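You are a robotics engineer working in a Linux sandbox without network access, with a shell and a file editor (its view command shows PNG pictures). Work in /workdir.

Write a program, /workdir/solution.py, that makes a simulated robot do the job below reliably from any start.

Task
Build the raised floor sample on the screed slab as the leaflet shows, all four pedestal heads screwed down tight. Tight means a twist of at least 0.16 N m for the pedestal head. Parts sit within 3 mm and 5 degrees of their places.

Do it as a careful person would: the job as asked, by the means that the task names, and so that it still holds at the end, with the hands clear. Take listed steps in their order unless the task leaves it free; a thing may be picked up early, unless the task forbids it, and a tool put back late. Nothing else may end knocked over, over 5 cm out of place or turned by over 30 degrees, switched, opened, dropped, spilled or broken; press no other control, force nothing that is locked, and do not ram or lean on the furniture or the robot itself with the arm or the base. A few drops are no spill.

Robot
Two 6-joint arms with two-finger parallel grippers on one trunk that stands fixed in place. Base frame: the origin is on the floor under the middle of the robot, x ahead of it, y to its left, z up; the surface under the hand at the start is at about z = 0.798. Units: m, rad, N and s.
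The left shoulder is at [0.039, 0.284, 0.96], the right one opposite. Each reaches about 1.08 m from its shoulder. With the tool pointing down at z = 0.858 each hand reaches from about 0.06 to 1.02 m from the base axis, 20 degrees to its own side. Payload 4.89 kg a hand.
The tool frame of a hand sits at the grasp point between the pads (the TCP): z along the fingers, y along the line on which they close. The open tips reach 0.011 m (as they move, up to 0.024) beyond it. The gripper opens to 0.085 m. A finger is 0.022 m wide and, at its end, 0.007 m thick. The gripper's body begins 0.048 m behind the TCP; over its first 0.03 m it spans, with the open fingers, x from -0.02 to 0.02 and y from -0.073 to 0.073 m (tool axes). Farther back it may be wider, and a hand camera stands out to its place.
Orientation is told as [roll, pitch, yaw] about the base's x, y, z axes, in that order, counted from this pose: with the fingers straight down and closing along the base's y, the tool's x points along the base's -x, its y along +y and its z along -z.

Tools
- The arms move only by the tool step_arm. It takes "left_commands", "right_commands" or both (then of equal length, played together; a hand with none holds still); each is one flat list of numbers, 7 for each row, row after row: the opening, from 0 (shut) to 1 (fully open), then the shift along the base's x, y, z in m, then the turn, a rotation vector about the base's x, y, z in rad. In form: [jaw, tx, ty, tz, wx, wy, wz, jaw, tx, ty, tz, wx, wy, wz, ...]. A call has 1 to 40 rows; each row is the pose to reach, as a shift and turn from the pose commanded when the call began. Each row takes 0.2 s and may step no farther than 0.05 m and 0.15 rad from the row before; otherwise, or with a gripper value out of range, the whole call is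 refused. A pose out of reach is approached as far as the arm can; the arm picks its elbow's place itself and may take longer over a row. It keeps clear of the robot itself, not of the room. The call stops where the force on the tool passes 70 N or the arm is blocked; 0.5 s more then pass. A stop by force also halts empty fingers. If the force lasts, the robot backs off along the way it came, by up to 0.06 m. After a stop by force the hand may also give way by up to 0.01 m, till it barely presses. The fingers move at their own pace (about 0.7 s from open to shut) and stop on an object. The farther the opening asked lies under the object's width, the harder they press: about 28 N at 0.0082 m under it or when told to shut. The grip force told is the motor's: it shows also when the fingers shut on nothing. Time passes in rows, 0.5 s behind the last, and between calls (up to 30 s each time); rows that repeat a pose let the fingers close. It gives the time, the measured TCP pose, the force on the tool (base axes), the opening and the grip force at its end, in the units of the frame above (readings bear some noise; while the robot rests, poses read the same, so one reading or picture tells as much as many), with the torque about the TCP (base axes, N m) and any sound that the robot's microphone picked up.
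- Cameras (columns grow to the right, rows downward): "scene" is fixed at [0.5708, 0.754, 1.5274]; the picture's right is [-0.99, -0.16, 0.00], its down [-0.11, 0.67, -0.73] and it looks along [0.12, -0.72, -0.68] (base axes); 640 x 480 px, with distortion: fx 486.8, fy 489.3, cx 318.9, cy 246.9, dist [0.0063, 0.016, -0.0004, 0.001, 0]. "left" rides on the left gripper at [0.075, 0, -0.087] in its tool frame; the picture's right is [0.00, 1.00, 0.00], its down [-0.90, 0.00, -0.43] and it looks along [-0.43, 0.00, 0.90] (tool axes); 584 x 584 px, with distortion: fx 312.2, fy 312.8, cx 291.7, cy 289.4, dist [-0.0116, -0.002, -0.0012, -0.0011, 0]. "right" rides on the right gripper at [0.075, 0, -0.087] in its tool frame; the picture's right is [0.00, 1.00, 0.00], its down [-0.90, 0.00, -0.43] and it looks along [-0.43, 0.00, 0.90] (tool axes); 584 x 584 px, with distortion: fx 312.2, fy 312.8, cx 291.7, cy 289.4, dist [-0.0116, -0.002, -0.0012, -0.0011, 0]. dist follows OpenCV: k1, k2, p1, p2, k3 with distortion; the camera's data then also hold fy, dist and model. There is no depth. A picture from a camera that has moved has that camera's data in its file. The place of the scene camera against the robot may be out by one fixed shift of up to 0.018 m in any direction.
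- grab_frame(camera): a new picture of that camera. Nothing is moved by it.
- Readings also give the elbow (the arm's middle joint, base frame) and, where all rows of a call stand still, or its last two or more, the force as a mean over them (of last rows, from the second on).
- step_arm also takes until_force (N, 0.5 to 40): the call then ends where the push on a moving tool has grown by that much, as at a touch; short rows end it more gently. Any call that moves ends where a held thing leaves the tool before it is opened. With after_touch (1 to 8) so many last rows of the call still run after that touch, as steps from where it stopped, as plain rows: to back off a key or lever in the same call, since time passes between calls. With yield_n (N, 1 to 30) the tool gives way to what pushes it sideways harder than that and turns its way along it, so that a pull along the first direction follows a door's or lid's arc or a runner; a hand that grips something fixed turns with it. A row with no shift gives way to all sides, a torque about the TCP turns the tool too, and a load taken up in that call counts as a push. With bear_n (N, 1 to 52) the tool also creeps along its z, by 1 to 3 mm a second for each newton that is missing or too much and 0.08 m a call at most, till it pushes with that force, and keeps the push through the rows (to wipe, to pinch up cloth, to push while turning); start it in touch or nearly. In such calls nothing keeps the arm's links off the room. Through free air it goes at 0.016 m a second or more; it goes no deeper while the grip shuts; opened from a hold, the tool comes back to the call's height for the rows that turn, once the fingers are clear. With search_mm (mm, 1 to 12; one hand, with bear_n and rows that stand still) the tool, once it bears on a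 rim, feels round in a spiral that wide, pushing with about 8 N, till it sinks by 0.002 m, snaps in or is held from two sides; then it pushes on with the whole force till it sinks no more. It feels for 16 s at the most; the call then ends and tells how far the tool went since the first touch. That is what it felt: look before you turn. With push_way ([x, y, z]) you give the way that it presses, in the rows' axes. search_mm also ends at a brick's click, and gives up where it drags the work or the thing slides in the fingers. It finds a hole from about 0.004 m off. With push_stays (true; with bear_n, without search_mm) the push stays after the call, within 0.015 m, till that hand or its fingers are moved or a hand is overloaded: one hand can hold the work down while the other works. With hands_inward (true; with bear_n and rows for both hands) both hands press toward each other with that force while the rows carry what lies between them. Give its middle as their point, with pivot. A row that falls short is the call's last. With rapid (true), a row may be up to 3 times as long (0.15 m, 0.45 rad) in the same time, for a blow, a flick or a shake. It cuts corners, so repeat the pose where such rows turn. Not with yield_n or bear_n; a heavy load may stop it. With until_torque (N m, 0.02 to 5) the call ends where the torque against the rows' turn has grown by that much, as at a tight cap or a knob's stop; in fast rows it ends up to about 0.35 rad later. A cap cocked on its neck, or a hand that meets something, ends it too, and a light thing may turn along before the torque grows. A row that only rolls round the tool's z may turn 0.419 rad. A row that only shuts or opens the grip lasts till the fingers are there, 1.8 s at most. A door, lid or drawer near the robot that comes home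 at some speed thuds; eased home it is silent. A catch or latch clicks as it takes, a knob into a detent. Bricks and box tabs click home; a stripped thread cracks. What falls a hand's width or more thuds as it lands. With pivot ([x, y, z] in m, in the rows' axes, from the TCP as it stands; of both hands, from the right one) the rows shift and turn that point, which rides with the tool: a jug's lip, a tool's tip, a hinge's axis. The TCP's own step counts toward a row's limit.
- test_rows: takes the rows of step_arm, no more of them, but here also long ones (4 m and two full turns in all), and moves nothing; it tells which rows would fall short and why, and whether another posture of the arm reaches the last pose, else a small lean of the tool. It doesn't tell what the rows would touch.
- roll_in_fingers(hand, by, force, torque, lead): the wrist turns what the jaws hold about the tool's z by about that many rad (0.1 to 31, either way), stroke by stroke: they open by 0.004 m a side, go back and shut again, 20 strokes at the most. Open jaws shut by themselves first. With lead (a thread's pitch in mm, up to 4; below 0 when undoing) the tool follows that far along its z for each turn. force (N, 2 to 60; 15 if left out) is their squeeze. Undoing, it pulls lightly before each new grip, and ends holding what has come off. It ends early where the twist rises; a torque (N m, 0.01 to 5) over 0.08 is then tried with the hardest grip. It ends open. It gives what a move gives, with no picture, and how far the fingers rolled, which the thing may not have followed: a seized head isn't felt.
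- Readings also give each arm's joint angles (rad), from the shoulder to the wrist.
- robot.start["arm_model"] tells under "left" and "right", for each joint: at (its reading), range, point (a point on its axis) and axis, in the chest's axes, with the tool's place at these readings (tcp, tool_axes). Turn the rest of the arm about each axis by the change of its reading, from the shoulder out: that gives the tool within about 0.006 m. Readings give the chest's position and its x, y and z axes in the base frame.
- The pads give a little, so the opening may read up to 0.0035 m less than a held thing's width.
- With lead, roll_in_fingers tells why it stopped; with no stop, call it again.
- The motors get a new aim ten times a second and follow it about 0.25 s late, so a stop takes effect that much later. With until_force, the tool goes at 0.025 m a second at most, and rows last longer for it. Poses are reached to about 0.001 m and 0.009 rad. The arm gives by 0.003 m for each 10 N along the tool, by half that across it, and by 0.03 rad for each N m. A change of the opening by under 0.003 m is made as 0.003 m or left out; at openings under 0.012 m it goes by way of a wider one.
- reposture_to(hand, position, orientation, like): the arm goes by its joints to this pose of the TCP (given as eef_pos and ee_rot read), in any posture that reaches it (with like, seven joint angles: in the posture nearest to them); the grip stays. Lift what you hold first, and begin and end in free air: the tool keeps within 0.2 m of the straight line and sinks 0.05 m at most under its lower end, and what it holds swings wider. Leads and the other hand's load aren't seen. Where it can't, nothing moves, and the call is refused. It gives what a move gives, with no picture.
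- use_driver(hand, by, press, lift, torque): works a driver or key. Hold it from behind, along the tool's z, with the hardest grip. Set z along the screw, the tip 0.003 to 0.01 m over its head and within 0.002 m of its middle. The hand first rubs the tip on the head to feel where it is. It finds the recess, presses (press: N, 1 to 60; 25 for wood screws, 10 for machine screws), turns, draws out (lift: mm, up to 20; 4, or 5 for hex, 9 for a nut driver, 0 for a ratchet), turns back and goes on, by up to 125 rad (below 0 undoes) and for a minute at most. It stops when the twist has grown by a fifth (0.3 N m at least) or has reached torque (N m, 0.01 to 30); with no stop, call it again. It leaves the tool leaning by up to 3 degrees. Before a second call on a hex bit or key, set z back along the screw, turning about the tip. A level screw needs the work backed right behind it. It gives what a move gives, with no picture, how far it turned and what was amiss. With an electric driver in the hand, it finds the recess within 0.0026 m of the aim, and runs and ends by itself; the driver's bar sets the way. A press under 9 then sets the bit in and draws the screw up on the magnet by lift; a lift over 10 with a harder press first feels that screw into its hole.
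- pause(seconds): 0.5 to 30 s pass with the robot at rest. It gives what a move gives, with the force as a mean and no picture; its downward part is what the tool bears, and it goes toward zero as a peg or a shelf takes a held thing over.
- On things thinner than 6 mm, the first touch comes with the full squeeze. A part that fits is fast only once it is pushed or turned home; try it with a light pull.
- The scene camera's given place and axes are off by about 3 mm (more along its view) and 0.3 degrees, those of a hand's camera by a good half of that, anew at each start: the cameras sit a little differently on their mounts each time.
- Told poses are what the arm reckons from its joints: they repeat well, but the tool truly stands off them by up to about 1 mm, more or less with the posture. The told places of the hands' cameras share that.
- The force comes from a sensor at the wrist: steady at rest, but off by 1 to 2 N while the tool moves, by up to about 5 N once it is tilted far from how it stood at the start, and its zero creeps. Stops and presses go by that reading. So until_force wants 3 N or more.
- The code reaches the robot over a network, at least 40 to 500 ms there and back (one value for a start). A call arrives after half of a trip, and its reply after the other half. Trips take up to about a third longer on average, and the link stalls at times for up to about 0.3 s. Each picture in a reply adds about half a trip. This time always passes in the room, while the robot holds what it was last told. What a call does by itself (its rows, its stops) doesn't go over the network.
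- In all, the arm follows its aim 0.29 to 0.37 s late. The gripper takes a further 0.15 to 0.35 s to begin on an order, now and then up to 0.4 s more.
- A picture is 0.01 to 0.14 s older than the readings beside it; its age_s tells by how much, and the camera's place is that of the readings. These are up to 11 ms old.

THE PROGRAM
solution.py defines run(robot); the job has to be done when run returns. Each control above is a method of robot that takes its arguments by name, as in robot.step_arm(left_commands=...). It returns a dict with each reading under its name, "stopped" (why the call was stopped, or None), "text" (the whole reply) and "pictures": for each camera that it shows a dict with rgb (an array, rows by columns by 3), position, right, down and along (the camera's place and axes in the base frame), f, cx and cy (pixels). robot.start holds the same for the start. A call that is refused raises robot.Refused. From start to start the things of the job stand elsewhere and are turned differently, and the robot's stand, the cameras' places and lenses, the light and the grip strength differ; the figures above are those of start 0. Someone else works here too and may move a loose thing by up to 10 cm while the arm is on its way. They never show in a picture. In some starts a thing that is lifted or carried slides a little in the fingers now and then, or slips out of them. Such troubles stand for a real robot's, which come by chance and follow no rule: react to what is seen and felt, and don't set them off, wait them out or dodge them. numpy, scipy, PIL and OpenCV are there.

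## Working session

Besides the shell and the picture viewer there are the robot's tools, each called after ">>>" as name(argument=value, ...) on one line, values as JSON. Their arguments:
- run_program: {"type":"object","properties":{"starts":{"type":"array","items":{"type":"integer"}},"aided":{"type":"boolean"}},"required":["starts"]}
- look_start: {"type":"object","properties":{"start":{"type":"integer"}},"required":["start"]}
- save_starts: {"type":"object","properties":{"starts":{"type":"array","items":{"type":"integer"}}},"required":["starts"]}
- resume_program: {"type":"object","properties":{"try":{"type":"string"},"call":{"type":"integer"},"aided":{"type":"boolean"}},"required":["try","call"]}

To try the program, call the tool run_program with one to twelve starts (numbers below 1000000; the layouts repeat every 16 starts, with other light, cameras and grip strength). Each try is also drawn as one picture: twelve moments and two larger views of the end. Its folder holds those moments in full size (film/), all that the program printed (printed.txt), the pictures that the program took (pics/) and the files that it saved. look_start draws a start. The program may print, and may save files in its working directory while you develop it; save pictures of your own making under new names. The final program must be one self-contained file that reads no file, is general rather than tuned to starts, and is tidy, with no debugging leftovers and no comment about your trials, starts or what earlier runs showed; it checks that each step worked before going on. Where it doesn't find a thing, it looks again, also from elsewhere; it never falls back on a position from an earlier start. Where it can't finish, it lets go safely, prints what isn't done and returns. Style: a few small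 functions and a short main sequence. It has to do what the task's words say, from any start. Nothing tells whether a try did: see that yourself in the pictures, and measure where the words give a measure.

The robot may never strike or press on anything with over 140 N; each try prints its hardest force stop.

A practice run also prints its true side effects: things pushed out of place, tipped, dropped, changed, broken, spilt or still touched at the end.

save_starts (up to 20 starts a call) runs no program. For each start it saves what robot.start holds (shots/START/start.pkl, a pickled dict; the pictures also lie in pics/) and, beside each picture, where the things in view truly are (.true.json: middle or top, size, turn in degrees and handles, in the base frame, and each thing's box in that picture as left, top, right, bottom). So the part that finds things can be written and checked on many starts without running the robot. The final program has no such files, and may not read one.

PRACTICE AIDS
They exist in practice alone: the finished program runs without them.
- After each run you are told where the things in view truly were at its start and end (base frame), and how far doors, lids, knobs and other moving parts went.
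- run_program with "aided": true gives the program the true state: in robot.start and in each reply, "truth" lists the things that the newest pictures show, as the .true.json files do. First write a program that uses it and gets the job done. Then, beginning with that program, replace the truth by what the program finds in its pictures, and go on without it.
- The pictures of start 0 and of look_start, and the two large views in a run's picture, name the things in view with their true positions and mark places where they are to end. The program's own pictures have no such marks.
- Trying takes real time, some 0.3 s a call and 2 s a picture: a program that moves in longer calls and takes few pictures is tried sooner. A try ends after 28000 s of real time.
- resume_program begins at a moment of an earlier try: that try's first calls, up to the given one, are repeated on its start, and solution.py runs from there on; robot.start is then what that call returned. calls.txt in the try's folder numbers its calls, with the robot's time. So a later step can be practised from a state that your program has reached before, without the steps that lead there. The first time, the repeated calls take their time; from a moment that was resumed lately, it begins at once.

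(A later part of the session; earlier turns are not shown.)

```bash
cd /workdir; cat src/20_vision.py src/25_find.py
```

```text
# ---------------------------------------------------------------- measuring in pictures

def sample(image, uv):
    uv = np.asarray(uv, np.float32)
    flat = uv.reshape(-1, uv.shape[-2], 2)
    out = cv2.remap(image, flat, None, cv2.INTER_LINEAR, borderMode=cv2.BORDER_REPLICATE)
    return out.reshape(uv.shape[:-1] + image.shape[2:])


def blur(image, sigma):
    return cv2.GaussianBlur(image, (0, 0), sigma)


def camera_pose(picture):
    T = shift(picture["position"])
    T[:3, :3] = Rotation.from_matrix(np.column_stack([picture[k] for k in ("right", "down", "along")])).as_matrix()
    return T


class View:
    """A picture of a hand camera, freed of its distortion."""

    def __init__(self, picture, arm):
        self.arm, self.told = arm, camera_pose(picture)
        self.hand = Thing("hand", self.told @ inv(arm.lens), gripper(round(1000 * arm.width)))
        K = np.array([[picture["f"], 0, picture["cx"]], [0, picture["fy"], picture["cy"]], [0, 0, 1]])
        self.focal, self.centre = np.diag(K)[:2], K[:2, 2]
        self.size = np.array(picture["rgb"].shape[1::-1])
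        grid = cv2.initUndistortRectifyMap(K, np.array(picture["dist"], float), None, K,
                                           tuple(map(int, self.size)), cv2.CV_32FC1)
        self.image = blur(cv2.remap(picture["rgb"].astype(np.float32), *grid, cv2.INTER_CUBIC,
                                    borderMode=cv2.BORDER_REPLICATE), 0.8)
        gx, gy = (cv2.Sobel(self.image, -1, *d, scale=1 / 8) for d in ((1, 0), (0, 1)))
        xx, yy, xy = ((a * b).sum(2) for a, b in ((gx, gx), (gy, gy), (gx, gy)))
        floor = max(3.0, 2.2 * np.sqrt(np.median(xx + yy)))
        # the direction of the edge at each pixel, as the doubled angle, with a strength up to 1
        self.grain = np.dstack([xx - yy, 2 * xy]) / (xx + yy + floor ** 2)[..., None]
        self.soft_grain, self.floor = blur(self.grain, 1.2), floor

    @property
    def pose(self):
        return self.told @ self.arm.mount

    @cached_property
    def plan(self):
        return Plan(self)

    @cached_property
    def lines(self):
        """The two ends of each long, straight edge, as points on their lines of sight."""
        detector, image = cv2.createLineSegmentDetector(), self.image.clip(0, 255).astype(np.uint8)
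        found = [detector.detect(image[..., channel].copy())[0] for channel in range(3)]
        ends = np.array([line for lines in found if lines is not None for line in lines]).reshape(-1, 2, 2)
        return [self.sight(pair) for pair in ends if norm(pair[0] - pair[1]) > 100]

    @property
    def eye(self):
        return self.pose[:3, 3]

    def project(self, points):
        c = place(inv(self.pose), points)
        return c[..., :2] / np.maximum(c[..., 2:], 1e-3) * self.focal + self.centre

    def sight(self, uv):
        """Points on the lines of sight through these pixels."""
        return place(self.pose, np.insert((uv - self.centre) / self.focal, 2, 1, axis=-1))

    def inside(self, uv):
        return ((uv > 4) & (uv < self.size - 5)).all(-1)

    def sees(self, points, others=()):
        shows = self.inside(self.project(points))
        for thing in (self.hand, *others):
            if shows.any():
                shows[shows] = ~thing.hides(points[shows], self.eye)
        return shows

    def at_height(self, point, z):
        """Where the line of sight through a point meets a level."""
        return self.eye + (point - self.eye) * (z - self.eye[2]) / (point[2] - self.eye[2])

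    def trace(self, points, tangents):
        """The pixels of edge points, and the edges' normals in the picture."""
        uv = self.project(points)
        t = self.project(points + 1e-4 * tangents) - uv
        return uv, t[..., ::-1] * [-1, 1] / (norm(t, axis=-1, keepdims=True) + 1e-12)

    def outline(self, thing, others=()):
        """The edges of a thing that show here, in the thing's own frame."""
        if not self.inside(self.project(place(thing.pose, thing.shape.points[::5]))).any():
            return np.zeros((0, 3)), np.zeros((0, 3))
        points, tangents = thing.shape.outline(place(inv(thing.pose), self.eye))
        sight = (self.eye - thing.middle) / norm(self.eye - thing.middle)
        near = [o for o in others if o is not thing and o.kind not in UNSEEN
                and norm(np.cross(o.middle - thing.middle, sight)) < o.shape.radius + thing.shape.radius]
        shows = self.sees(place(thing.pose, points), near)
        return points[shows], tangents[shows]

    def share(self, thing, others=()):
        """How much of a thing's outline is in the picture and not hidden."""
        return len(self.outline(thing, others)[0]) / (1 + len(thing.shape.outline(place(inv(thing.pose), self.eye))[0]))

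    def shows(self, thing, others, share=0.55):
        """Whether enough of a thing would show here, and not too far aside."""
        sight = self.eye - thing.middle
        return norm(sight) < max(1.7 * sight[2], CLOSE) and self.share(thing, others) > share

    def vague(self, thing, others):
        """Whether too little of a thing shows to tell it by; a few lines side by side could be anything."""
        across = (abs(self.outline(thing, others)[1][:, 0]) < 0.7).sum()
        edge_on = thing.kind == "board" and abs(thing.axis @ (self.eye - thing.middle)) < 0.04
        return across < 8 or self.share(thing) < 0.3 or edge_on and abs(thing.pose[2, 1]) < 0.95

    def tinted(self, thing, others):
        """Whether the picture has a part's colour where the part would show."""
        low, high, least = TINTS.get(thing.kind, (0, np.inf, 0))
        points = thing.middle + 0.85 * (thing.skin - thing.middle)
        points = points[self.sees(points, others)]
        if not len(points):
            return False
        colour = sample(self.image, self.project(points))
        red, _, blue = colour.T + 10
        bright = colour.mean(1) >= least * np.percentile(self.image[::8, ::8].mean(2), 80)
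        return (bright & (red > low * blue) & (red < high * blue)).mean() > 0.7

    def unexplained(self, things):
        """The picture's edges, without those of these things."""
        known = np.zeros(self.size[::-1], np.uint8)
        for thing in (t for t in things if t.kind not in UNSEEN):
            u, v = self.project(place(thing.pose, self.outline(thing, things)[0])).round().astype(int).T
            known[v, u] = 1
        return self.soft_grain * (cv2.dilate(known, np.ones((7, 7))) == 0)[..., None]

    def match(self, pose, outline, reach):
        """For each edge point: its place, its pull on the picture, and the way to the edge seen."""
        points = place(pose, outline[0])
        uv, normal = self.trace(points, outline[1] @ pose[:3, :3].T)
        steps = np.arange(-reach - 1, reach + 1.1, 0.5)
        line, side = uv[:, None] + steps[:, None] * normal[:, None], normal[:, None, ::-1] * [-1, 1]
        colour = sum(sample(self.image, line + k * side) for k in (-1, 0, 1)) / 3
        slope = norm(colour[:, 2:] - colour[:, :-2], axis=2)
        before, here, after = slope[:, :-2], slope[:, 1:-1], slope[:, 2:]
        steps = steps[2:-2]
        merit = np.sqrt(here) * (here >= before) * (here >= after) * np.exp(-(steps / reach) ** 2)
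        i, k = np.arange(len(uv)), merit.argmax(1)
        before, here, after = before[i, k], here[i, k], after[i, k]
        miss = steps[k] + 0.25 * (before - after) / np.minimum(before - 2 * here + after, -1e-6)
        weight = (merit[i, k] > 0) * here ** 2 / (here ** 2 + 4 * self.floor ** 2)
        pull = np.column_stack([((self.project(points + 1e-4 * e) - uv) * normal).sum(1) for e in (X, Y, Z)]) / 1e-4
        miss = np.clip(miss, -reach, reach)
        return points, pull, miss, weight / (1 + (miss / (0.2 * reach + 0.15)) ** 2)

    def marks(self, poses, outline, grain):
        """How well the picture's grain runs with each edge point (up to 1), and the edges' normals."""
        R = np.swapaxes(poses[..., :3, :3], -1, -2)
        uv, normal = self.trace(outline[0] @ R + poses[..., None, :3, 3], outline[1] @ R)
        return (sample(grain, uv) * doubled(normal)).sum(-1) * self.inside(uv), normal

    def agreement(self, pose, outline, grain):
        """How well the picture shows these edges, in the direction where it does so least."""
        marks, normal = self.marks(pose, outline, grain)
        ways = np.arange(6) * np.pi / 6
        share = (normal @ [np.cos(ways), np.sin(ways)]) ** 4 + 0.03
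        return (marks @ share / share.sum(0)).min()


def doubled(normal):
    x, y = normal[..., 0], normal[..., 1]
    return np.stack([x * x - y * y, 2 * x * y], -1)


def support(thing, views, others=()):
    """How well the pictures bear a thing out, up to 1. Pegs that stick out sideways hardly show on the floor."""
    total, count = 0, 1
    for view in views:
        points, tangents = view.outline(thing, others)
        if thing.kind == "batten" and thing.axis[2] < 0.5:
            keep = (points[:, 2] < 0.025) | (np.arange(len(points)) % 4 == 0)
            points, tangents = points[keep], tangents[keep]
        if len(points):
            total += view.agreement(thing.pose, (points, tangents), view.grain) * len(points)
            count += len(points)
    return total / count


def contacts(thing, others):
    """Like View.match, for the points where a thing should touch what it lies on."""
    near = [o for o in others if o.kind != "surrounds" and thing.nears(o)]

    def gaps_at(points):
        return np.min([o.distance(points) for o in near] + [np.ones(len(points))], axis=0)

    gaps = gaps_at(thing.skin)
    touch = gaps < max(gaps.min(), 0) + 0.0007
    points, gaps = thing.skin[touch], gaps[touch]
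    pull = np.column_stack([gaps_at(points + 1e-4 * e) - gaps for e in (X, Y, Z)]) / 1e-4
    return points, pull, -gaps, (gaps < 0.012) / 0.0001 ** 2 / len(gaps)


FREE = (0.01, 0.01, 0.01, 0.3, 0.3, 0.3)
NEARBY = (0.005, 0.005, 0.005, 0.1, 0.1, 0.1)
LEVEL = (0.01, 0.01, 0.0005, 1e-5, 1e-5, 0.02)
IN_FINGERS = (0.01, 0.001, 0.01, 0.03, 0.3, 0.02)


def fit(thing, views, others=(), reaches=(6, 4, 3, 2, 2), trust=FREE, axes=np.eye(3), lying=False):
    """Moves a thing till its edges lie on those in the pictures, and gives its support.

    trust says how far it may be off, in shifts along and turns about the axes."""
    frame = np.kron(np.eye(2), axes)
    stiffness, moved = frame @ np.diag(np.array(trust, float) ** -2) @ frame.T, np.zeros(6)
    for round_, reach in enumerate(reaches):
        if round_ % 3 == 0:
            outlines = [(v, o) for v in views for o in [v.outline(thing, others)] if len(o[0])]
        if not outlines:
            return 0.0
        terms = [v.match(thing.pose, o, reach) for v, o in outlines] + ([contacts(thing, others)] if lying else [])
        points, pull, miss, weight = (np.concatenate(c) for c in zip(*terms))
        J = np.c_[pull, np.cross(points - thing.middle, pull)]
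        step = np.linalg.solve(J.T * weight @ J + stiffness, J.T * weight @ miss - stiffness @ moved)
        moved += step
        thing.pose = shift(thing.middle + step[:3]) @ turn(step[3:]) @ shift(-thing.middle) @ thing.pose
    return support(thing, views, others)


def calibrate(slab, views, arms):
    """Finds how the cameras truly sit on the hands, from many views of the slab."""
    stiffness = np.diag(np.array([1, 1, 1e-6, 1e-6, 1e-6, 1] + ([0.0004] * 3 + [0.0008] * 3) * len(arms)) ** -2)
    moved = np.zeros(len(stiffness))
    for reach in (8, 6, 5, 4, 3, 3, 2, 2, 2):
        H, g = stiffness.copy(), -stiffness @ moved
        for view in views:
            outline = view.outline(slab)
            if len(outline[0]):
                points, pull, miss, weight = view.match(slab.pose, outline, reach)
                J, k, R = np.zeros((len(miss), len(moved))), 6 + 6 * arms.index(view.arm), view.pose[:3, :3]
                J[:, :6] = np.c_[pull, np.cross(points - slab.middle, pull)]
                J[:, k:k + 6] = -np.c_[pull @ R, np.cross(points - view.eye, pull) @ R]
                H, g = H + J.T * weight @ J, g + J.T * weight @ miss
        step = np.linalg.solve(H, g)
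        moved += step
        slab.pose = shift(slab.middle + step[:3]) @ turn(step[3:6]) @ shift(-slab.middle) @ slab.pose
        for arm, s in zip(arms, step[6:].reshape(-1, 6)):
            arm.mount = arm.mount @ shift(s[:3]) @ turn(s[3:])


# ---------------------------------------------------------------- finding things

class Plan:
    """A picture redrawn as a map of the table, with the spots that hint at parts."""

    CELL, HEIGHT = 0.0015, TABLE_Z + 0.025

    def __init__(self, view):
        centre = view.at_height(place(view.pose, [0, -0.2, 1]), self.HEIGHT)
        steps = np.arange(-0.36, 0.36, self.CELL)
        self.points = np.float32(centre + steps[:, None, None] * X + steps[:, None] * Y)
        coarse = self.points[2::4, 2::4]
        clear = view.sees(coarse.reshape(-1, 3)).reshape(coarse.shape[:2])
        clear &= norm(coarse - view.eye, axis=2) < 1.7 * (view.eye[2] - self.HEIGHT)
        self.clear = cv2.resize(cv2.erode(clear.astype(np.uint8), np.ones((3, 3))), (len(steps),) * 2,
                                interpolation=cv2.INTER_NEAREST) > 0
        self.colour = np.log(np.maximum(sample(view.image, view.project(self.points)), 0) + 10)
        self.light = self.colour.mean(2)

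    def smooth(self, image, sigma):
        return blur(image, sigma / self.CELL)

    def peaks(self, merit, least, apart, most):
        size = int(apart / self.CELL) * 2 + 1
        merit = (merit * self.clear).astype(np.float32)
        top = (merit >= cv2.dilate(merit, np.ones((size, size)))) & (merit > least)
        return self.points[top][np.argsort(-merit[top])[:most]].astype(float)

    def dark_spots(self, sigma, least, most):
        image = self.smooth(self.light, sigma)
        xx, yy, xy = (cv2.Sobel(image, -1, *d, scale=0.25) for d in ((2, 0), (0, 2), (1, 1)))
        return self.peaks(lesser_root(xx, yy, xy) * (sigma / self.CELL) ** 2, least, 2 * sigma, most)

    def red_spots(self):
        r, g, b = self.colour.transpose(2, 0, 1)
        return self.peaks(self.smooth(r - 2 * g + b, 0.008), 0.35, 0.02, 10)

    def grey_spots(self):
        """Grey places with edges in all directions."""
        r, g, b = self.colour.transpose(2, 0, 1)
        coolest = np.percentile((r - b)[self.clear], 2) if self.clear.any() else 0
        grey = np.exp(-(np.maximum(r - b - coolest, 0) / 0.3) ** 2).astype(np.float32)
        gx, gy = (cv2.Sobel(self.light, -1, *d, scale=1 / 8) for d in ((1, 0), (0, 1)))
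        weight = self.clear / (gx * gx + gy * gy + 0.03 ** 2)
        corner = lesser_root(*(self.smooth(m * weight, 0.012) for m in (gx * gx, gy * gy, gx * gy)))
        return self.peaks(np.sqrt(np.maximum(corner, 0)) * self.smooth(grey, 0.007), 0.08, 0.015, 20)


def lesser_root(xx, yy, xy):
    return (xx + yy) / 2 - np.hypot((xx - yy) / 2, xy)


def rails(view, pairs, apart, anywhere):
    """Poses whose x axis runs through a pair of spots if they lie that far apart: level and low ones, or any."""
    slopes, top = (both(0, 0.12, 0.25, 0.45, 0.7), 0.17) if anywhere else ([0], 0.065)
    for (a, b), slope in product(np.reshape(list(pairs), (-1, 2, 3)) - view.eye, slopes):
        a, b = a / -a[2], b / -b[2]
        rise = -b * apart * np.sin(slope)
        p, q = np.array([(b - a) @ rise, rise @ rise - apart ** 2]) / ((b - a) @ (b - a))
        scale = np.sqrt(p * p - min(q, 0)) - p
        middle = view.eye + (scale * (a + b) + rise) / 2
        if q < 0 and abs(rise[2]) / 2 - 0.015 < middle[2] - TABLE_Z < top:
            yield shift(middle) @ turn(heading(scale * (b - a) + rise) * Z) @ turn(-slope * Y)


def slab_guesses(view):
    for T in rails(view, combinations(view.plan.dark_spots(0.02, 0.12, 8), 2), 0.15, False):
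        foot = T[:3, 3] - 0.028 * Z
        T = shift(view.at_height(foot, TABLE_Z + MAT_THICKNESS) - T[:3, 3]) @ T
        for side in (-1, 1):
            pose = T @ shift(0, side * 0.063, 0) @ turn(np.pi / 2 * Z)
            yield pose if pose[0, 0] > 0 else pose @ turn(np.pi * Z)


def bar_guesses(kind, view, grain, others, anywhere):
    """The likeliest poses of a board or batten with two holes or pegs on dark spots, or an edge on a line."""
    shape, (x, y, z) = SHAPES[kind], SHAPES[kind].halves[0]
    anchors = [2 * z * Z] + [(peg, 0, 0.033) for peg in both(0.021) if kind == "batten"]
    signs = [(combinations(view.plan.dark_spots(0.003, 0.05, 50), 2), np.ptp(PARTS[kind].holes), anchors)]
    if anywhere:
        signs.append((view.lines, 2 * x, list(product([0], both(y), (0, 2 * z)))))
    rolls, guesses = np.arange(-9, 10) * np.pi / 16 if anywhere else [0], []
    for pairs, apart, anchors in signs:
        settings = np.array([turn(roll * X) @ inv(shift(anchor)) for roll, anchor in product(rolls, anchors)])
        for rail in rails(view, pairs, apart, anywhere):
            if 0 < gap(rail[:3, 3], others) < 0.08:
                marks = view.marks(rail @ settings, (shape.points[::5], shape.tangents[::5]), grain)[0].mean(1)
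                guesses += [(marks[k], rail @ settings[k]) for k in np.argsort(marks)[-6:]]
    return [pose for _, pose in sorted(guesses, key=lambda guess: -guess[0])[:400]]


def round_guess(view, kind, spot, slope):
    """The pose of a round part near a spot, at this slope, that best matches the edges in a picture."""
    shape, best = SHAPES[kind], (-1, None)
    pixel = norm(spot - view.eye) / view.focal[0]
    slide = np.array(list(product(np.arange(-0.014, 0.0141, 0.002) / pixel, repeat=2)))
    for way in np.linspace(0, 2 * np.pi, 24 if slope else 1, endpoint=False):
        T = shift(spot) @ turn(way * Z) @ turn(slope * Y) @ shift(0, 0, -PARTS[kind].hub)
        points, tangents = shape.outline(place(inv(T), view.eye))
        uv, normal = view.trace(place(T, points[::2]), tangents[::2] @ T[:3, :3].T)
        marks = (sample(view.soft_grain, uv + slide[:, None]) * doubled(normal)).sum(2).mean(1)
        if marks.max() > best[0]:
            seen = view.sight(view.project(spot) + slide[marks.argmax()])
            best = marks.max(), shift(view.at_height(seen, spot[2]) - spot) @ T
    return best[1]


def round_guesses(kind, view, others, anywhere):
    """Poses of a pad or head at each spot of its colour, at the levels where something would bear it."""
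    spots, slopes, height = ((view.plan.red_spots(), (0, 0.4, np.pi / 2), 0.013) if kind == "pad"
                             else (view.plan.grey_spots(), (0, 1.1, np.pi / 2, 2.15), 0.029))
    for spot, level in product(spots, (0.02, 0.04, 0.065) if anywhere else (0, SLAB_THICKNESS)):
        spot = view.at_height(spot, TABLE_Z + height + level)
        if gap(spot, others) > 0.002 and gap(spot, bearers(others, anywhere)) < height + 0.008:
            yield from (round_guess(view, kind, spot, slope) for slope in slopes)


def bearers(things, anywhere):
    return [t for t in things if t.kind in ("ground", "slab") or anywhere and t.kind in PARTS]


def possible(part, others):
    """Whether a part could lie there: borne about its middle, not sunk into anything, nor among the surrounds."""
    gaps = np.min([t.distance(part.skin) for t in bearers(others, True)], axis=0)
    borne = part.shape.skin[gaps < 0.03, 0]
    return ((borne < 0.025).any() and (borne > -0.025).any() and gap(part.skin, bearers(others, False)) > -0.008
            and gap(part.middle, [t for t in others if t.kind == "surrounds"]) > 0)


def laid(thing, view, under):
    """A thing slid along the line of sight till it lies on what is under it, or on the table beside that."""
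    def sunk(thing, depth):
        return thing.moved(shift(view.at_height(thing.middle, thing.middle[2] - depth) - thing.middle))

    low = sunk(thing, thing.skin[:, 2].min() - TABLE_Z)
    for _ in range(3):
        depth = gap(thing.skin, under)
        thing = sunk(thing, depth if abs(depth) < 0.025 else 0)
    beside = under and 0.003 < apart(low.pose, thing.pose) < 0.025 and gap(low.skin, under) > -0.003
    return [thing, low] if beside else [thing]


def shortlist(kind, view, others, anywhere):
    """The guesses that best match the edges which the others don't account for, a few for each place."""
    grain, best = view.unexplained(others), []
    poses = (slab_guesses(view) if kind == "slab" else
             round_guesses(kind, view, others, anywhere) if kind in ROUND else
             bar_guesses(kind, view, grain, others, anywhere))
    guesses = [t for t in (Thing(kind, pose) for pose in poses) if view.shows(t, [], 0.4)]
    for thing in guesses:
        thing.merit = view.agreement(thing.pose, view.outline(thing), grain)
    for thing in sorted(guesses, key=lambda t: -t.merit):
        if len(best) < 16 and thing.merit > 0.05 and sum(norm(t.middle - thing.middle) < 0.03 for t in best) < 5:
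            best.append(thing)
    return best


def find(kind, views, others, seeds=(), wanted=0):
    """The things of a kind that the pictures show besides the others, the clearest first.

    If fewer than wanted lie about in the usual ways, they are also sought tilted and on top of things."""
    found, least = [], PARTS[kind].least if kind in PARTS else 0.35

    def weigh(pose, view, lying, new=False):
        thing = Thing(kind, pose)
        thing.merit = fit(thing, views, others, lying=lying)
        touching = lying and (kind == "slab" or gap(thing.skin, bearers(others, True)) < 0.006)
        rivals = [t for t in found if thing.overlaps(t) or norm(thing.middle - t.middle) < 0.02]
        bars = [least if touching else CLEAR * least] + [t.merit + 0.1 * (not lying) for t in rivals]
        if (thing.merit > max(bars) and (kind == "slab" or possible(thing, others + found))
                and view.tinted(thing, others) and not (new and view.vague(thing, others))):
            found[:] = [t for t in found if t not in rivals] + [thing]

    for seed in seeds:
        for thing in [seed] + laid(seed, views[0], bearers(others, False)):
            weigh(thing.pose, views[0], True)
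        weigh(seed.pose, views[0], False)
    for anywhere, view in product((False, True), views):
        if anywhere and (not wanted or sum(t.merit > PARTS[kind].fair for t in found) >= wanted):
            break
        known = others + [t for t in found if t.merit > CLEAR * least]
        for guess in shortlist(kind, view, known, anywhere):
            for thing in laid(guess, view, bearers(known, anywhere)) + [guess] * anywhere:
                if (not any(map(thing.overlaps, known))
                        and fit(thing, [view], others, (5, 3, 2), NEARBY, lying=thing is not guess) > least - 0.1):
                    weigh(thing.pose, view, thing is not guess, new=True)
    return sorted(found, key=lambda t: -t.merit)


def find_held(part, view, others):
    """Measures a part in the fingers, where it may have slid or turned; gives its support."""
    tool, least = view.hand.pose[:3, :3], PARTS[part.kind].least
    squash = np.diag([1, min((view.arm.width + 0.001) / PARTS["pad"].width, 1) if part.kind == "pad" else 1, 1, 1])

    def measure(slide, reaches):
        thing = Thing(part.kind, slide @ part.pose @ squash)
        return fit(thing, [view], others, reaches, IN_FINGERS, tool), thing.pose @ inv(squash)

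    steady = measure(np.eye(4), (3, 2, 2, 2))
    trials = [(steady[0] + 0.06, steady[1]), measure(np.eye(4), (8, 6, 4, 3, 2, 2))]
    if max(merit for merit, _ in trials) < least + 0.25:
        grip = place(view.hand.pose, 0.015 * Z)
        for x, z, a in product((0, -0.008, 0.008), (0, 0.006, 0.012), (0, -0.15, 0.15, -0.35, 0.35)):
            slide = shift(grip + x * tool[:, 0] - z * Z) @ turn(a * tool[:, 1]) @ shift(-grip)
            merit, pose = measure(slide, (14, 10, 8, 6, 4, 3, 2))
            trials.append((merit - 0.03, pose))
    merit, pose = max(trials, key=lambda t: t[0])
    if merit > least - 0.1:
        part.pose = pose
    return merit


def find_seated(kind, pose, views, others):
    """The part that the pictures show on the pins at this pose, or higher up on them, if there is one."""
    trust = (0.0002, 0.0002, 0.005, 0.0003, 0.0003 if kind in ROUND else 0.03, 0.002)
    trials = [Thing(kind, shift(height * Z) @ pose) for height in (0, 0.005, 0.01)]
    for thing in trials:
        thing.merit = fit(thing, views, others, trust=trust, axes=pose[:3, :3])
    best = max(trials, key=lambda t: t.merit + 0.04 * (t is trials[0]))
    return best if best.merit > PARTS[kind].least and views[-1].tinted(best, []) else None
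```

```bash
cd /workdir; cat src/30_arm.py src/35_plan.py
```

```text
# ---------------------------------------------------------------- the arms

BALL = np.array([0.06 * np.array([np.sin(b) * np.cos(a), np.sin(b) * np.sin(a), -np.cos(b)])
                 for b in (0, 0.4, 0.8, 1.2, 1.6) for a in np.linspace(0, 2 * np.pi, 1 + int(12 * b), endpoint=False)])


def above(T, height):
    """A tool pose drawn back as nearly upward as the pads can slide."""
    way = Z - T[2, 1] * T[:3, 1]
    return shift(height * way / way[2]) @ T


class Arm:
    """One arm: its readings, its reach and its moves."""

    def __init__(self, robot, side):
        self.robot, self.side = robot, side
        model = robot.start["arm_model"][side]
        point, axis = np.array(model["point"]), np.array(model["axis"])
        self.base = point[0] + robot.start["chest position"]
        self.offset = (point[6] - point[0]) @ axis[1]
        self.span = sum(norm(np.cross(point[b] - point[a], axis[1])) for a, b in ((1, 3), (3, 4)))
        self.link = abs((point[6] - point[5]) @ axis[5])
        self.hand = abs((model["tcp"] - point[5]) @ axis[6])
        self.read(robot.start)
        self.jaw = self.width
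        self.lens = inv(self.pose) @ camera_pose(robot.start["pictures"][side])
        self.mount = np.eye(4)              # the camera's true pose in its told one
        self.start = self.pose
        self.home = shift(0.42, 0.52 * np.sign(self.base[1]), 1.1) @ DOWN       # where it waits for the other
        self.misses = []                    # tool poses that didn't work

    def read(self, reply):
        get = lambda name: reply[f"{self.side}_{name}"]
        R = np.eye(4)
        R[:3, :3] = Rotation.from_euler("xyz", get("ee_rot")).as_matrix()
        self.pose = shift(get("eef_pos")) @ R @ DOWN
        self.width = get("gripper_width")
        return reply

    def call(self, control, **arguments):
        try:
            return self.read(control(**arguments))
        except self.robot.Refused as refusal:
            raise Snag(f"the robot refused a move ({refusal})")

    def snap(self):
        view = View(self.robot.grab_frame(camera=self.side)["pictures"][self.side], self)
        self.pose = view.hand.pose
        return view

    def posture(self, T):
        """A tool pose as shoulder pan, wrist reach and height, and wrist pitch, tilt and roll."""
        w = T[:3, 3] - self.hand * T[:3, 2] - self.base
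        pan = heading(w) - np.arcsin(np.clip(self.offset / norm(w[:2]), -1, 1))
        R = (turn(-pan * Z) @ T @ DOWN)[:3, :3]
        pitch, tilt, roll = np.arctan2(R[0, 2], R[2, 2]), -np.arcsin(R[1, 2]), np.arctan2(R[1, 0], R[1, 1])
        out = w[0] * np.cos(pan) + w[1] * np.sin(pan) - self.link * np.cos(pitch)
        return np.array([pan, out, w[2] + self.link * np.sin(pitch), pitch, tilt, roll])

    def wrist(self, posture):
        pan, out, up, pitch = posture[:4]
        return shift(self.base) @ turn(pan * Z) @ shift(out, self.offset, up) @ turn(pitch * Y)

    def tool(self, posture):
        tilt, roll = posture[4:]
        return (self.wrist(posture) @ shift(self.link * X) @ turn(tilt * X) @ turn(roll * Z)
                @ shift(-self.hand * Z) @ DOWN)

    def spare(self, T):
        """How much reach is left at this pose; below zero it can't be taken."""
        _, out, up, pitch, tilt, roll = self.posture(T)
        if abs(roll) > 2.9 or abs(tilt) > 1.25 or not -1.2 < pitch < 0.9 or out < 0.2:
            return -1.0
        return self.span - 0.003 - np.hypot(out, up)

    def body(self, T, opening):
        """Points all over the hand, the wrist and the forearm at this pose."""
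        wrist = self.wrist(self.posture(T))
        joints = np.array([place(T, -0.19 * Z), place(T, -self.hand * Z), wrist[:3, 3], place(wrist, -self.offset * Y)])
        joints = np.vstack([joints, 0.6 * joints[-1] + 0.4 * self.base])
        balls = np.vstack([np.linspace(a, b, 4) for a, b in zip(joints, joints[1:])])
        return np.vstack([place(T, gripper(round(1000 * opening)).skin), place(T, FITTINGS.skin),
                          (balls[:, None] + BALL).reshape(-1, 3)])

    def line(self, start, goal, step):
        """The rows of a straight move."""
        d, w = goal[:3, 3] - start[:3, 3], rotvec(goal @ inv(start))
        n = int(max(norm(d) / step, norm(w) / 0.12)) + 1
        return [shift(start[:3, 3] + d * k) @ turn(w * k) @ shift(-start[:3, 3]) @ start
                for k in np.arange(1, n + 1) / n]

    def arc(self, start, goal, step=1.0):
        """The rows of a move that stays within the arm's reach and the wrist's range."""
        a, b = self.posture(start), self.posture(goal)
        n = 1
        while True:
            rows = [start] + [self.tool(a + (b - a) * k) for k in np.arange(1, n + 1) / n]
            if all(norm(q[:3, 3] - p[:3, 3]) < 0.046 * step and norm(rotvec(q @ inv(p))) < 0.14 * step
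                   for p, q in zip(rows, rows[1:])):
                return rows[1:]
            n += 1 + n // 8

    def play(self, rows, **options):
        """Goes through these tool poses, unless the move is stopped."""
        origin = self.pose
        while rows:
            turns = [rotvec(T @ inv(origin)) for T in rows[:40]]
            n = next((k for k, w in enumerate(turns) if norm(w) > 2.9), len(turns))
            flat = [float(v) for T, w in zip(rows[:n], turns)
                    for v in (np.clip(self.jaw / OPEN, 0, 1), *(T[:3, 3] - origin[:3, 3]), *w)]
            stop = self.call(self.robot.step_arm, **{f"{self.side}_commands": flat}, **options)["stopped"]
            if stop:
                if "left the tool" in stop:
                    self.call(self.robot.pause, seconds=1)      # till the fingers have shut
                return
            origin, rows = rows[n - 1], rows[n:]

    def feel(self, near, goal):
        """Goes to a pose by way of one near it, slowly at the end, and stops at a touch."""
        self.play(self.arc(self.pose, near, 0.4) + [near] + self.line(near, goal, 0.003) + [goal], until_force=5)

    def press(self, force, **options):
        self.play([self.pose] * 6, bear_n=force, push_way=[0, 0, -1], **options)

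    def grip(self, opening):
        self.jaw = opening
        self.play([self.pose] * 2)

    def raised(self, T, height):
        """This pose lifted to a height, and drawn in as far as the reach demands."""
        posture = self.posture(shift(max(height - T[2, 3], 0) * Z) @ T)
        posture[1] = min(posture[1], np.sqrt((self.span - 0.01) ** 2 - posture[2] ** 2))
        return self.tool(posture)

    def hover(self, T):
        """Where the hand waits over a grip."""
        return self.raised(above(T, 0.06), 0)

    def has_missed(self, T):
        return any(apart(P, miss) < 0.02 for miss in self.misses for P in (T, self.hover(T)))

    def travel(self, goal, clear, pace):
        """Goes up till the way is clear, across, and down to a pose."""
        for height in np.arange(min(self.pose[2, 3], goal[2, 3]), 1.2, 0.02):
            up, over = self.raised(self.pose, height), self.raised(goal, height)
            if all(map(clear, [up] + self.arc(up, over, 0.4))):
                break
        stops = [self.pose, up, over, goal]
        self.play([T for a, b in zip(stops, stops[1:]) if apart(a, b) > 0.0005 for T in self.arc(a, b, pace) + [b]])

    def viewpoint(self, target, distance, yaw=0.0, lean=0.0):
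        """A pose from which the camera looks down on a point, leaning and turning as the reach demands."""
        away = heading(target - self.base)
        for spin, pitch in product((yaw, 0), sorted(np.arange(-0.7, 1.0, 0.05), key=lambda p: abs(p - lean))):
            T = (shift(target) @ turn(away * Z) @ turn(-pitch * Y) @ turn(spin * Z) @ DOWN
                 @ shift(0.14 * distance, 0, -distance) @ shift(-CAMERA))
            if self.spare(T) > 0.01:
                return T
        return self.raised(self.pose, 1.05)


# ---------------------------------------------------------------- choosing grips

class Relief:
    """How high things stand on the table, as maps on which they are widened more and more."""

    CORNER, SIZE = np.array([0.0, -0.9]), np.array([1400, 1800])      # a cell is 1 mm
    CRAMP = (np.inf, 2.5, 1.0, 0.3, 0.0)

    def __init__(self, things):
        heights = np.full(self.SIZE, TABLE_Z, np.float32)
        patches = [(place(t.pose, p), 0.002 * (t.kind != "mat")) for t in things if t.kind != "ground"
                   for p in t.shape.patches]
        for top, points in sorted(((p[:, 2].max() + extra, p) for p, extra in patches), key=lambda e: e[0]):
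            cv2.fillConvexPoly(heights, cv2.convexHull(np.ascontiguousarray(self.cells(points)[:, ::-1])), top)
        self.maps = []
        for widen in (2, 2, 3, 4):
            heights = cv2.dilate(heights, cv2.getStructuringElement(cv2.MORPH_ELLIPSE, (2 * widen + 1,) * 2))
            self.maps.append(heights)

    def cells(self, points):
        return np.clip(np.rint((points[:, :2] - self.CORNER) * 1000), 0, self.SIZE - 1).astype(np.int32)

    def height(self, points, level=0):
        return self.maps[level][tuple(self.cells(points).T)]

    def cramp(self, points):
        """The cost of how closely these points pass things; infinite where they meet one."""
        cells = tuple(self.cells(points).T)
        return self.CRAMP[sum((points[:, 2] > heights[cells]).all() for heights in self.maps)]

    def rests(self, kind, count=2):
        """Poses in which a part can be put down on free, level ground within reach of both arms."""
        half = np.abs(SHAPES[kind].points[:, :2]).max(0) + 0.05
        area = np.array(list(product(*(np.linspace(-h, h, int(h / 0.004)) for h in half), [0])))
        spots = sorted(product(np.arange(0.36, 0.8, 0.02), np.arange(-0.4, 0.4, 0.02)),
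                       key=lambda s: np.hypot(s[0] - 0.54, s[1] / 2))
        poses = []
        for spot, yaw in product(spots, (0,) if kind in ROUND else (np.pi / 2, 0)):
            T = shift(*spot, 0) @ turn(yaw * Z)
            if len(poses) < count and all(apart(T, P @ shift(-P[2, 3] * Z)) > 0.08 for P in poses):
                heights = self.height(place(T, area))
                if np.ptp(heights) < 0.001 and heights[0] < TABLE_Z + MAT_THICKNESS + 0.002:
                    poses.append(shift(heights[0] * Z) @ T)
        return np.array([P @ spin for P in poses for spin in spins(kind)]).reshape(-1, 4, 4)


@lru_cache(None)
def spins(kind):
    """The turns about its axis that leave a part looking the same."""
    count = 24 if kind in ROUND else 2
    return np.array([turn(2 * np.pi * k / count * Z) for k in range(count)])


# the turns by which parts that can't be stood up at once are put down: on their side, or so that they fall flat
TIPPED = {"head": np.pi / 2 * Y, "pad": np.pi * X, "batten": np.pi / 2 * X, "board": 0.9 * X}

Hold = namedtuple("Hold", "cost pose width")        # pose: the tool's, in the part's frame


def make_hold(cost, spec, lean, skew=0.0, along=0.0, floor=-1.0, frame=np.eye(4)):
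    """A way to hold a part that keeps the finger tips at least floor over the part's underside."""
    tip = tip_reach(spec.width)
    corners = np.array(list(product(both(0.011), both(spec.width / 2 + 0.012), [tip])))
    T = shift(along, 0, spec.hub) @ turn(lean * Y) @ turn(skew * X) @ DOWN @ shift((spec.bite - tip) * Z)
    return Hold(cost, frame @ shift(max(floor - place(T, corners)[:, 2].min(), 0) * Z) @ T, spec.width)


def head_holds(spec):
    return ([make_hold(0, spec, lean) for lean in np.radians(np.arange(-150, 151, 7.5))]
            + [make_hold(2, HEAD_PIN, lean) for lean in np.radians(both(*range(30, 91, 10)))])


def pad_holds(spec):
    return [make_hold(min(6 * lean ** 2, 3) + 250 * (floor - 0.0015), spec, lean, floor=floor)
            for lean in both(0, 0.13, 0.26, 0.4, 0.55, 1.0, 1.4) for floor in (0.0015, 0.003, 0.0045)]


def bar_holds(spec, half):
    """A board or batten is held across its width; one that lies on its side, across its thickness."""
    upright = [make_hold(10 * lean ** 2 + 600 * along ** 2 + 100 * skew ** 2 + 60 * high,
                         spec, lean, skew, along, spec.hub - spec.bite + high)
               for lean in both(0, 0.1, 0.2, 0.35) for along in both(0, 0.02, 0.04)
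               for skew, high in [(0, 0.006)] + [(skew, 0) for skew in both(0, 0.08, 0.15, 0.22)]]
    edge = spec._replace(width=2 * half[2], hub=half[1], bite=0.011)
    return upright + [make_hold(4 + 10 * lean ** 2 + 600 * along ** 2, edge, lean, along=along,
                                frame=shift(half[2] * Z) @ turn(roll * X))
                      for lean in both(0, 0.2, 0.35) for along in both(0.021, 0.063) for roll in both(np.pi / 2)]


def peg_holds():
    return [make_hold(3, BATTEN_PEG, lean, floor=0.0255, frame=turn(np.pi / 2 * Z))
            for lean in np.radians(both(50, 60, 70))]


@lru_cache(None)
def holds(kind):
    """The ways to hold a part, the best first."""
    spec = PARTS[kind]
    ways = (head_holds(spec) if kind == "head" else
            pad_holds(spec) if kind == "pad" else
            bar_holds(spec, SHAPES[kind].halves[0]) + (peg_holds() if kind == "batten" else []))
    return sorted(ways, key=lambda hold: hold.cost)


Choice = namedtuple("Choice", "cost arm tool opening width part hold", defaults=(np.inf,) + (None,) * 6)


def cheapest(*choices):
    return min(choices, key=lambda choice: choice.cost)


def best_pose(arm, tools, relief, width, rise, plays=(0.008,), slack=0.0, most_roll=2.9):
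    """Of these tool poses, the one that the arm takes most easily and with most room.

    It has to come straight down from rise over the pose, with the fingers open by one of the plays."""
    lean, slant = np.arccos(np.clip(-tools[:, 2, 2], -1, 1)), np.abs(tools[:, 2, 1])
    turned = np.arccos(np.clip(((tools[:, :3, :3] * arm.pose[:3, :3]).sum((1, 2)) - 1) / 2, -1, 1))
    costs = 0.5 * lean ** 2 + 5 * slant ** 2 + 0.1 * turned + 0.15 * (turned > 0.1)
    costs[(lean > 1.4) | (slant > 0.72)] = np.inf
    best = Choice()
    for k in np.argsort(costs):
        if costs[k] >= best.cost:
            break
        T = tools[k]
        spare, roll = min(arm.spare(T), arm.spare(above(T, rise))), abs(arm.posture(T)[5])
        if spare < 0 or roll > most_roll or arm.has_missed(T):
            continue
        cost = costs[k] + 0.04 * roll + 40 * max(0.015 - spare, 0)
        for narrow, play in enumerate(plays):
            path = [above(T, slack + h) for h in ((0, 0.012, 0.025, 0.04) if slant[k] > 0.03 else (0,))]
            if cost + narrow < best.cost:
                cramp = max(relief.cramp(arm.body(P, width + play)) for P in path)
                best = cheapest(best, Choice(cost + narrow + cramp, arm, T, width + play, width))
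    return best


def squared(part):
    """A round part's pose, spun so that its y axis is level."""
    up = part.pose[2, :3]
    return part.pose @ turn(heading(up) * Z) if part.kind in ROUND else part.pose


def seat_pose(arm, kind, hold, seat, relief):
    """A part goes on only when held from above: otherwise the camera can't tell how it sits in the fingers."""
    spec = PARTS[kind]
    if angle(hold[:3, 2], -Z) > 0.45:
        return Choice()
    return best_pose(arm, seat @ spins(kind) @ hold, relief, spec.width, spec.pin + 0.008, slack=spec.slack)


def rest_pose(arm, kind, hold, rests, relief):
    """How to put a part down: upright, or else tipped with its top not turned away, or else just as it hangs."""
    def lowered(T, points=SHAPES[kind].skin):
        return rests @ shift(-place(T, points)[:, 2].min() * Z) @ T

    tipped = np.vstack([lowered(turn(sign * TIPPED[kind])) for sign in (-1, 1)])
    hanging = lowered(swing(hold[:3, 2], -Z), np.vstack([SHAPES[kind].skin, place(hold, tip_reach(0) * Z)]))
    for rank, poses in enumerate((rests, tipped[tipped[:, 0, 2] < 0.5], hanging)):
        choice = best_pose(arm, poses @ hold, relief, PARTS[kind].width, 0.015, slack=0.003)
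        if choice.arm:
            return choice._replace(cost=choice.cost + DETOUR * rank ** 2)
    return Choice()


def best_grip(arms, parts, things, seat=None):
    """The best way to pick up one of these parts, so that it can go on to the seat, or else to a rest."""
    best = Choice()
    for part in parts:
        kind, relief = part.kind, Relief([t for t in things if t is not part])
        rests = relief.rests(kind)
        for arm, hold in product(arms, holds(kind)):
            if hold.cost >= best.cost:
                continue
            width = hold.width + 0.03 * abs(hold.pose[2, 1])
            grip = best_pose(arm, squared(part) @ spins(kind) @ hold.pose, relief, width, 0.015, (0.016, 0.009))
            cost = hold.cost + grip.cost + 0.3 * (apart(arm.pose, arm.home) < 0.02) + 0.6 * (part.sharp is not arm)
            if cost < best.cost:
                onward = np.inf if seat is None else seat_pose(arm, kind, hold.pose, seat, relief).cost
                if onward > DETOUR and cost + DETOUR < best.cost:
                    onward = DETOUR + rest_pose(arm, kind, hold.pose, rests, relief).cost
                best = cheapest(best, grip._replace(cost=cost + onward, width=hold.width, part=part, hold=hold.pose))
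    return best
```

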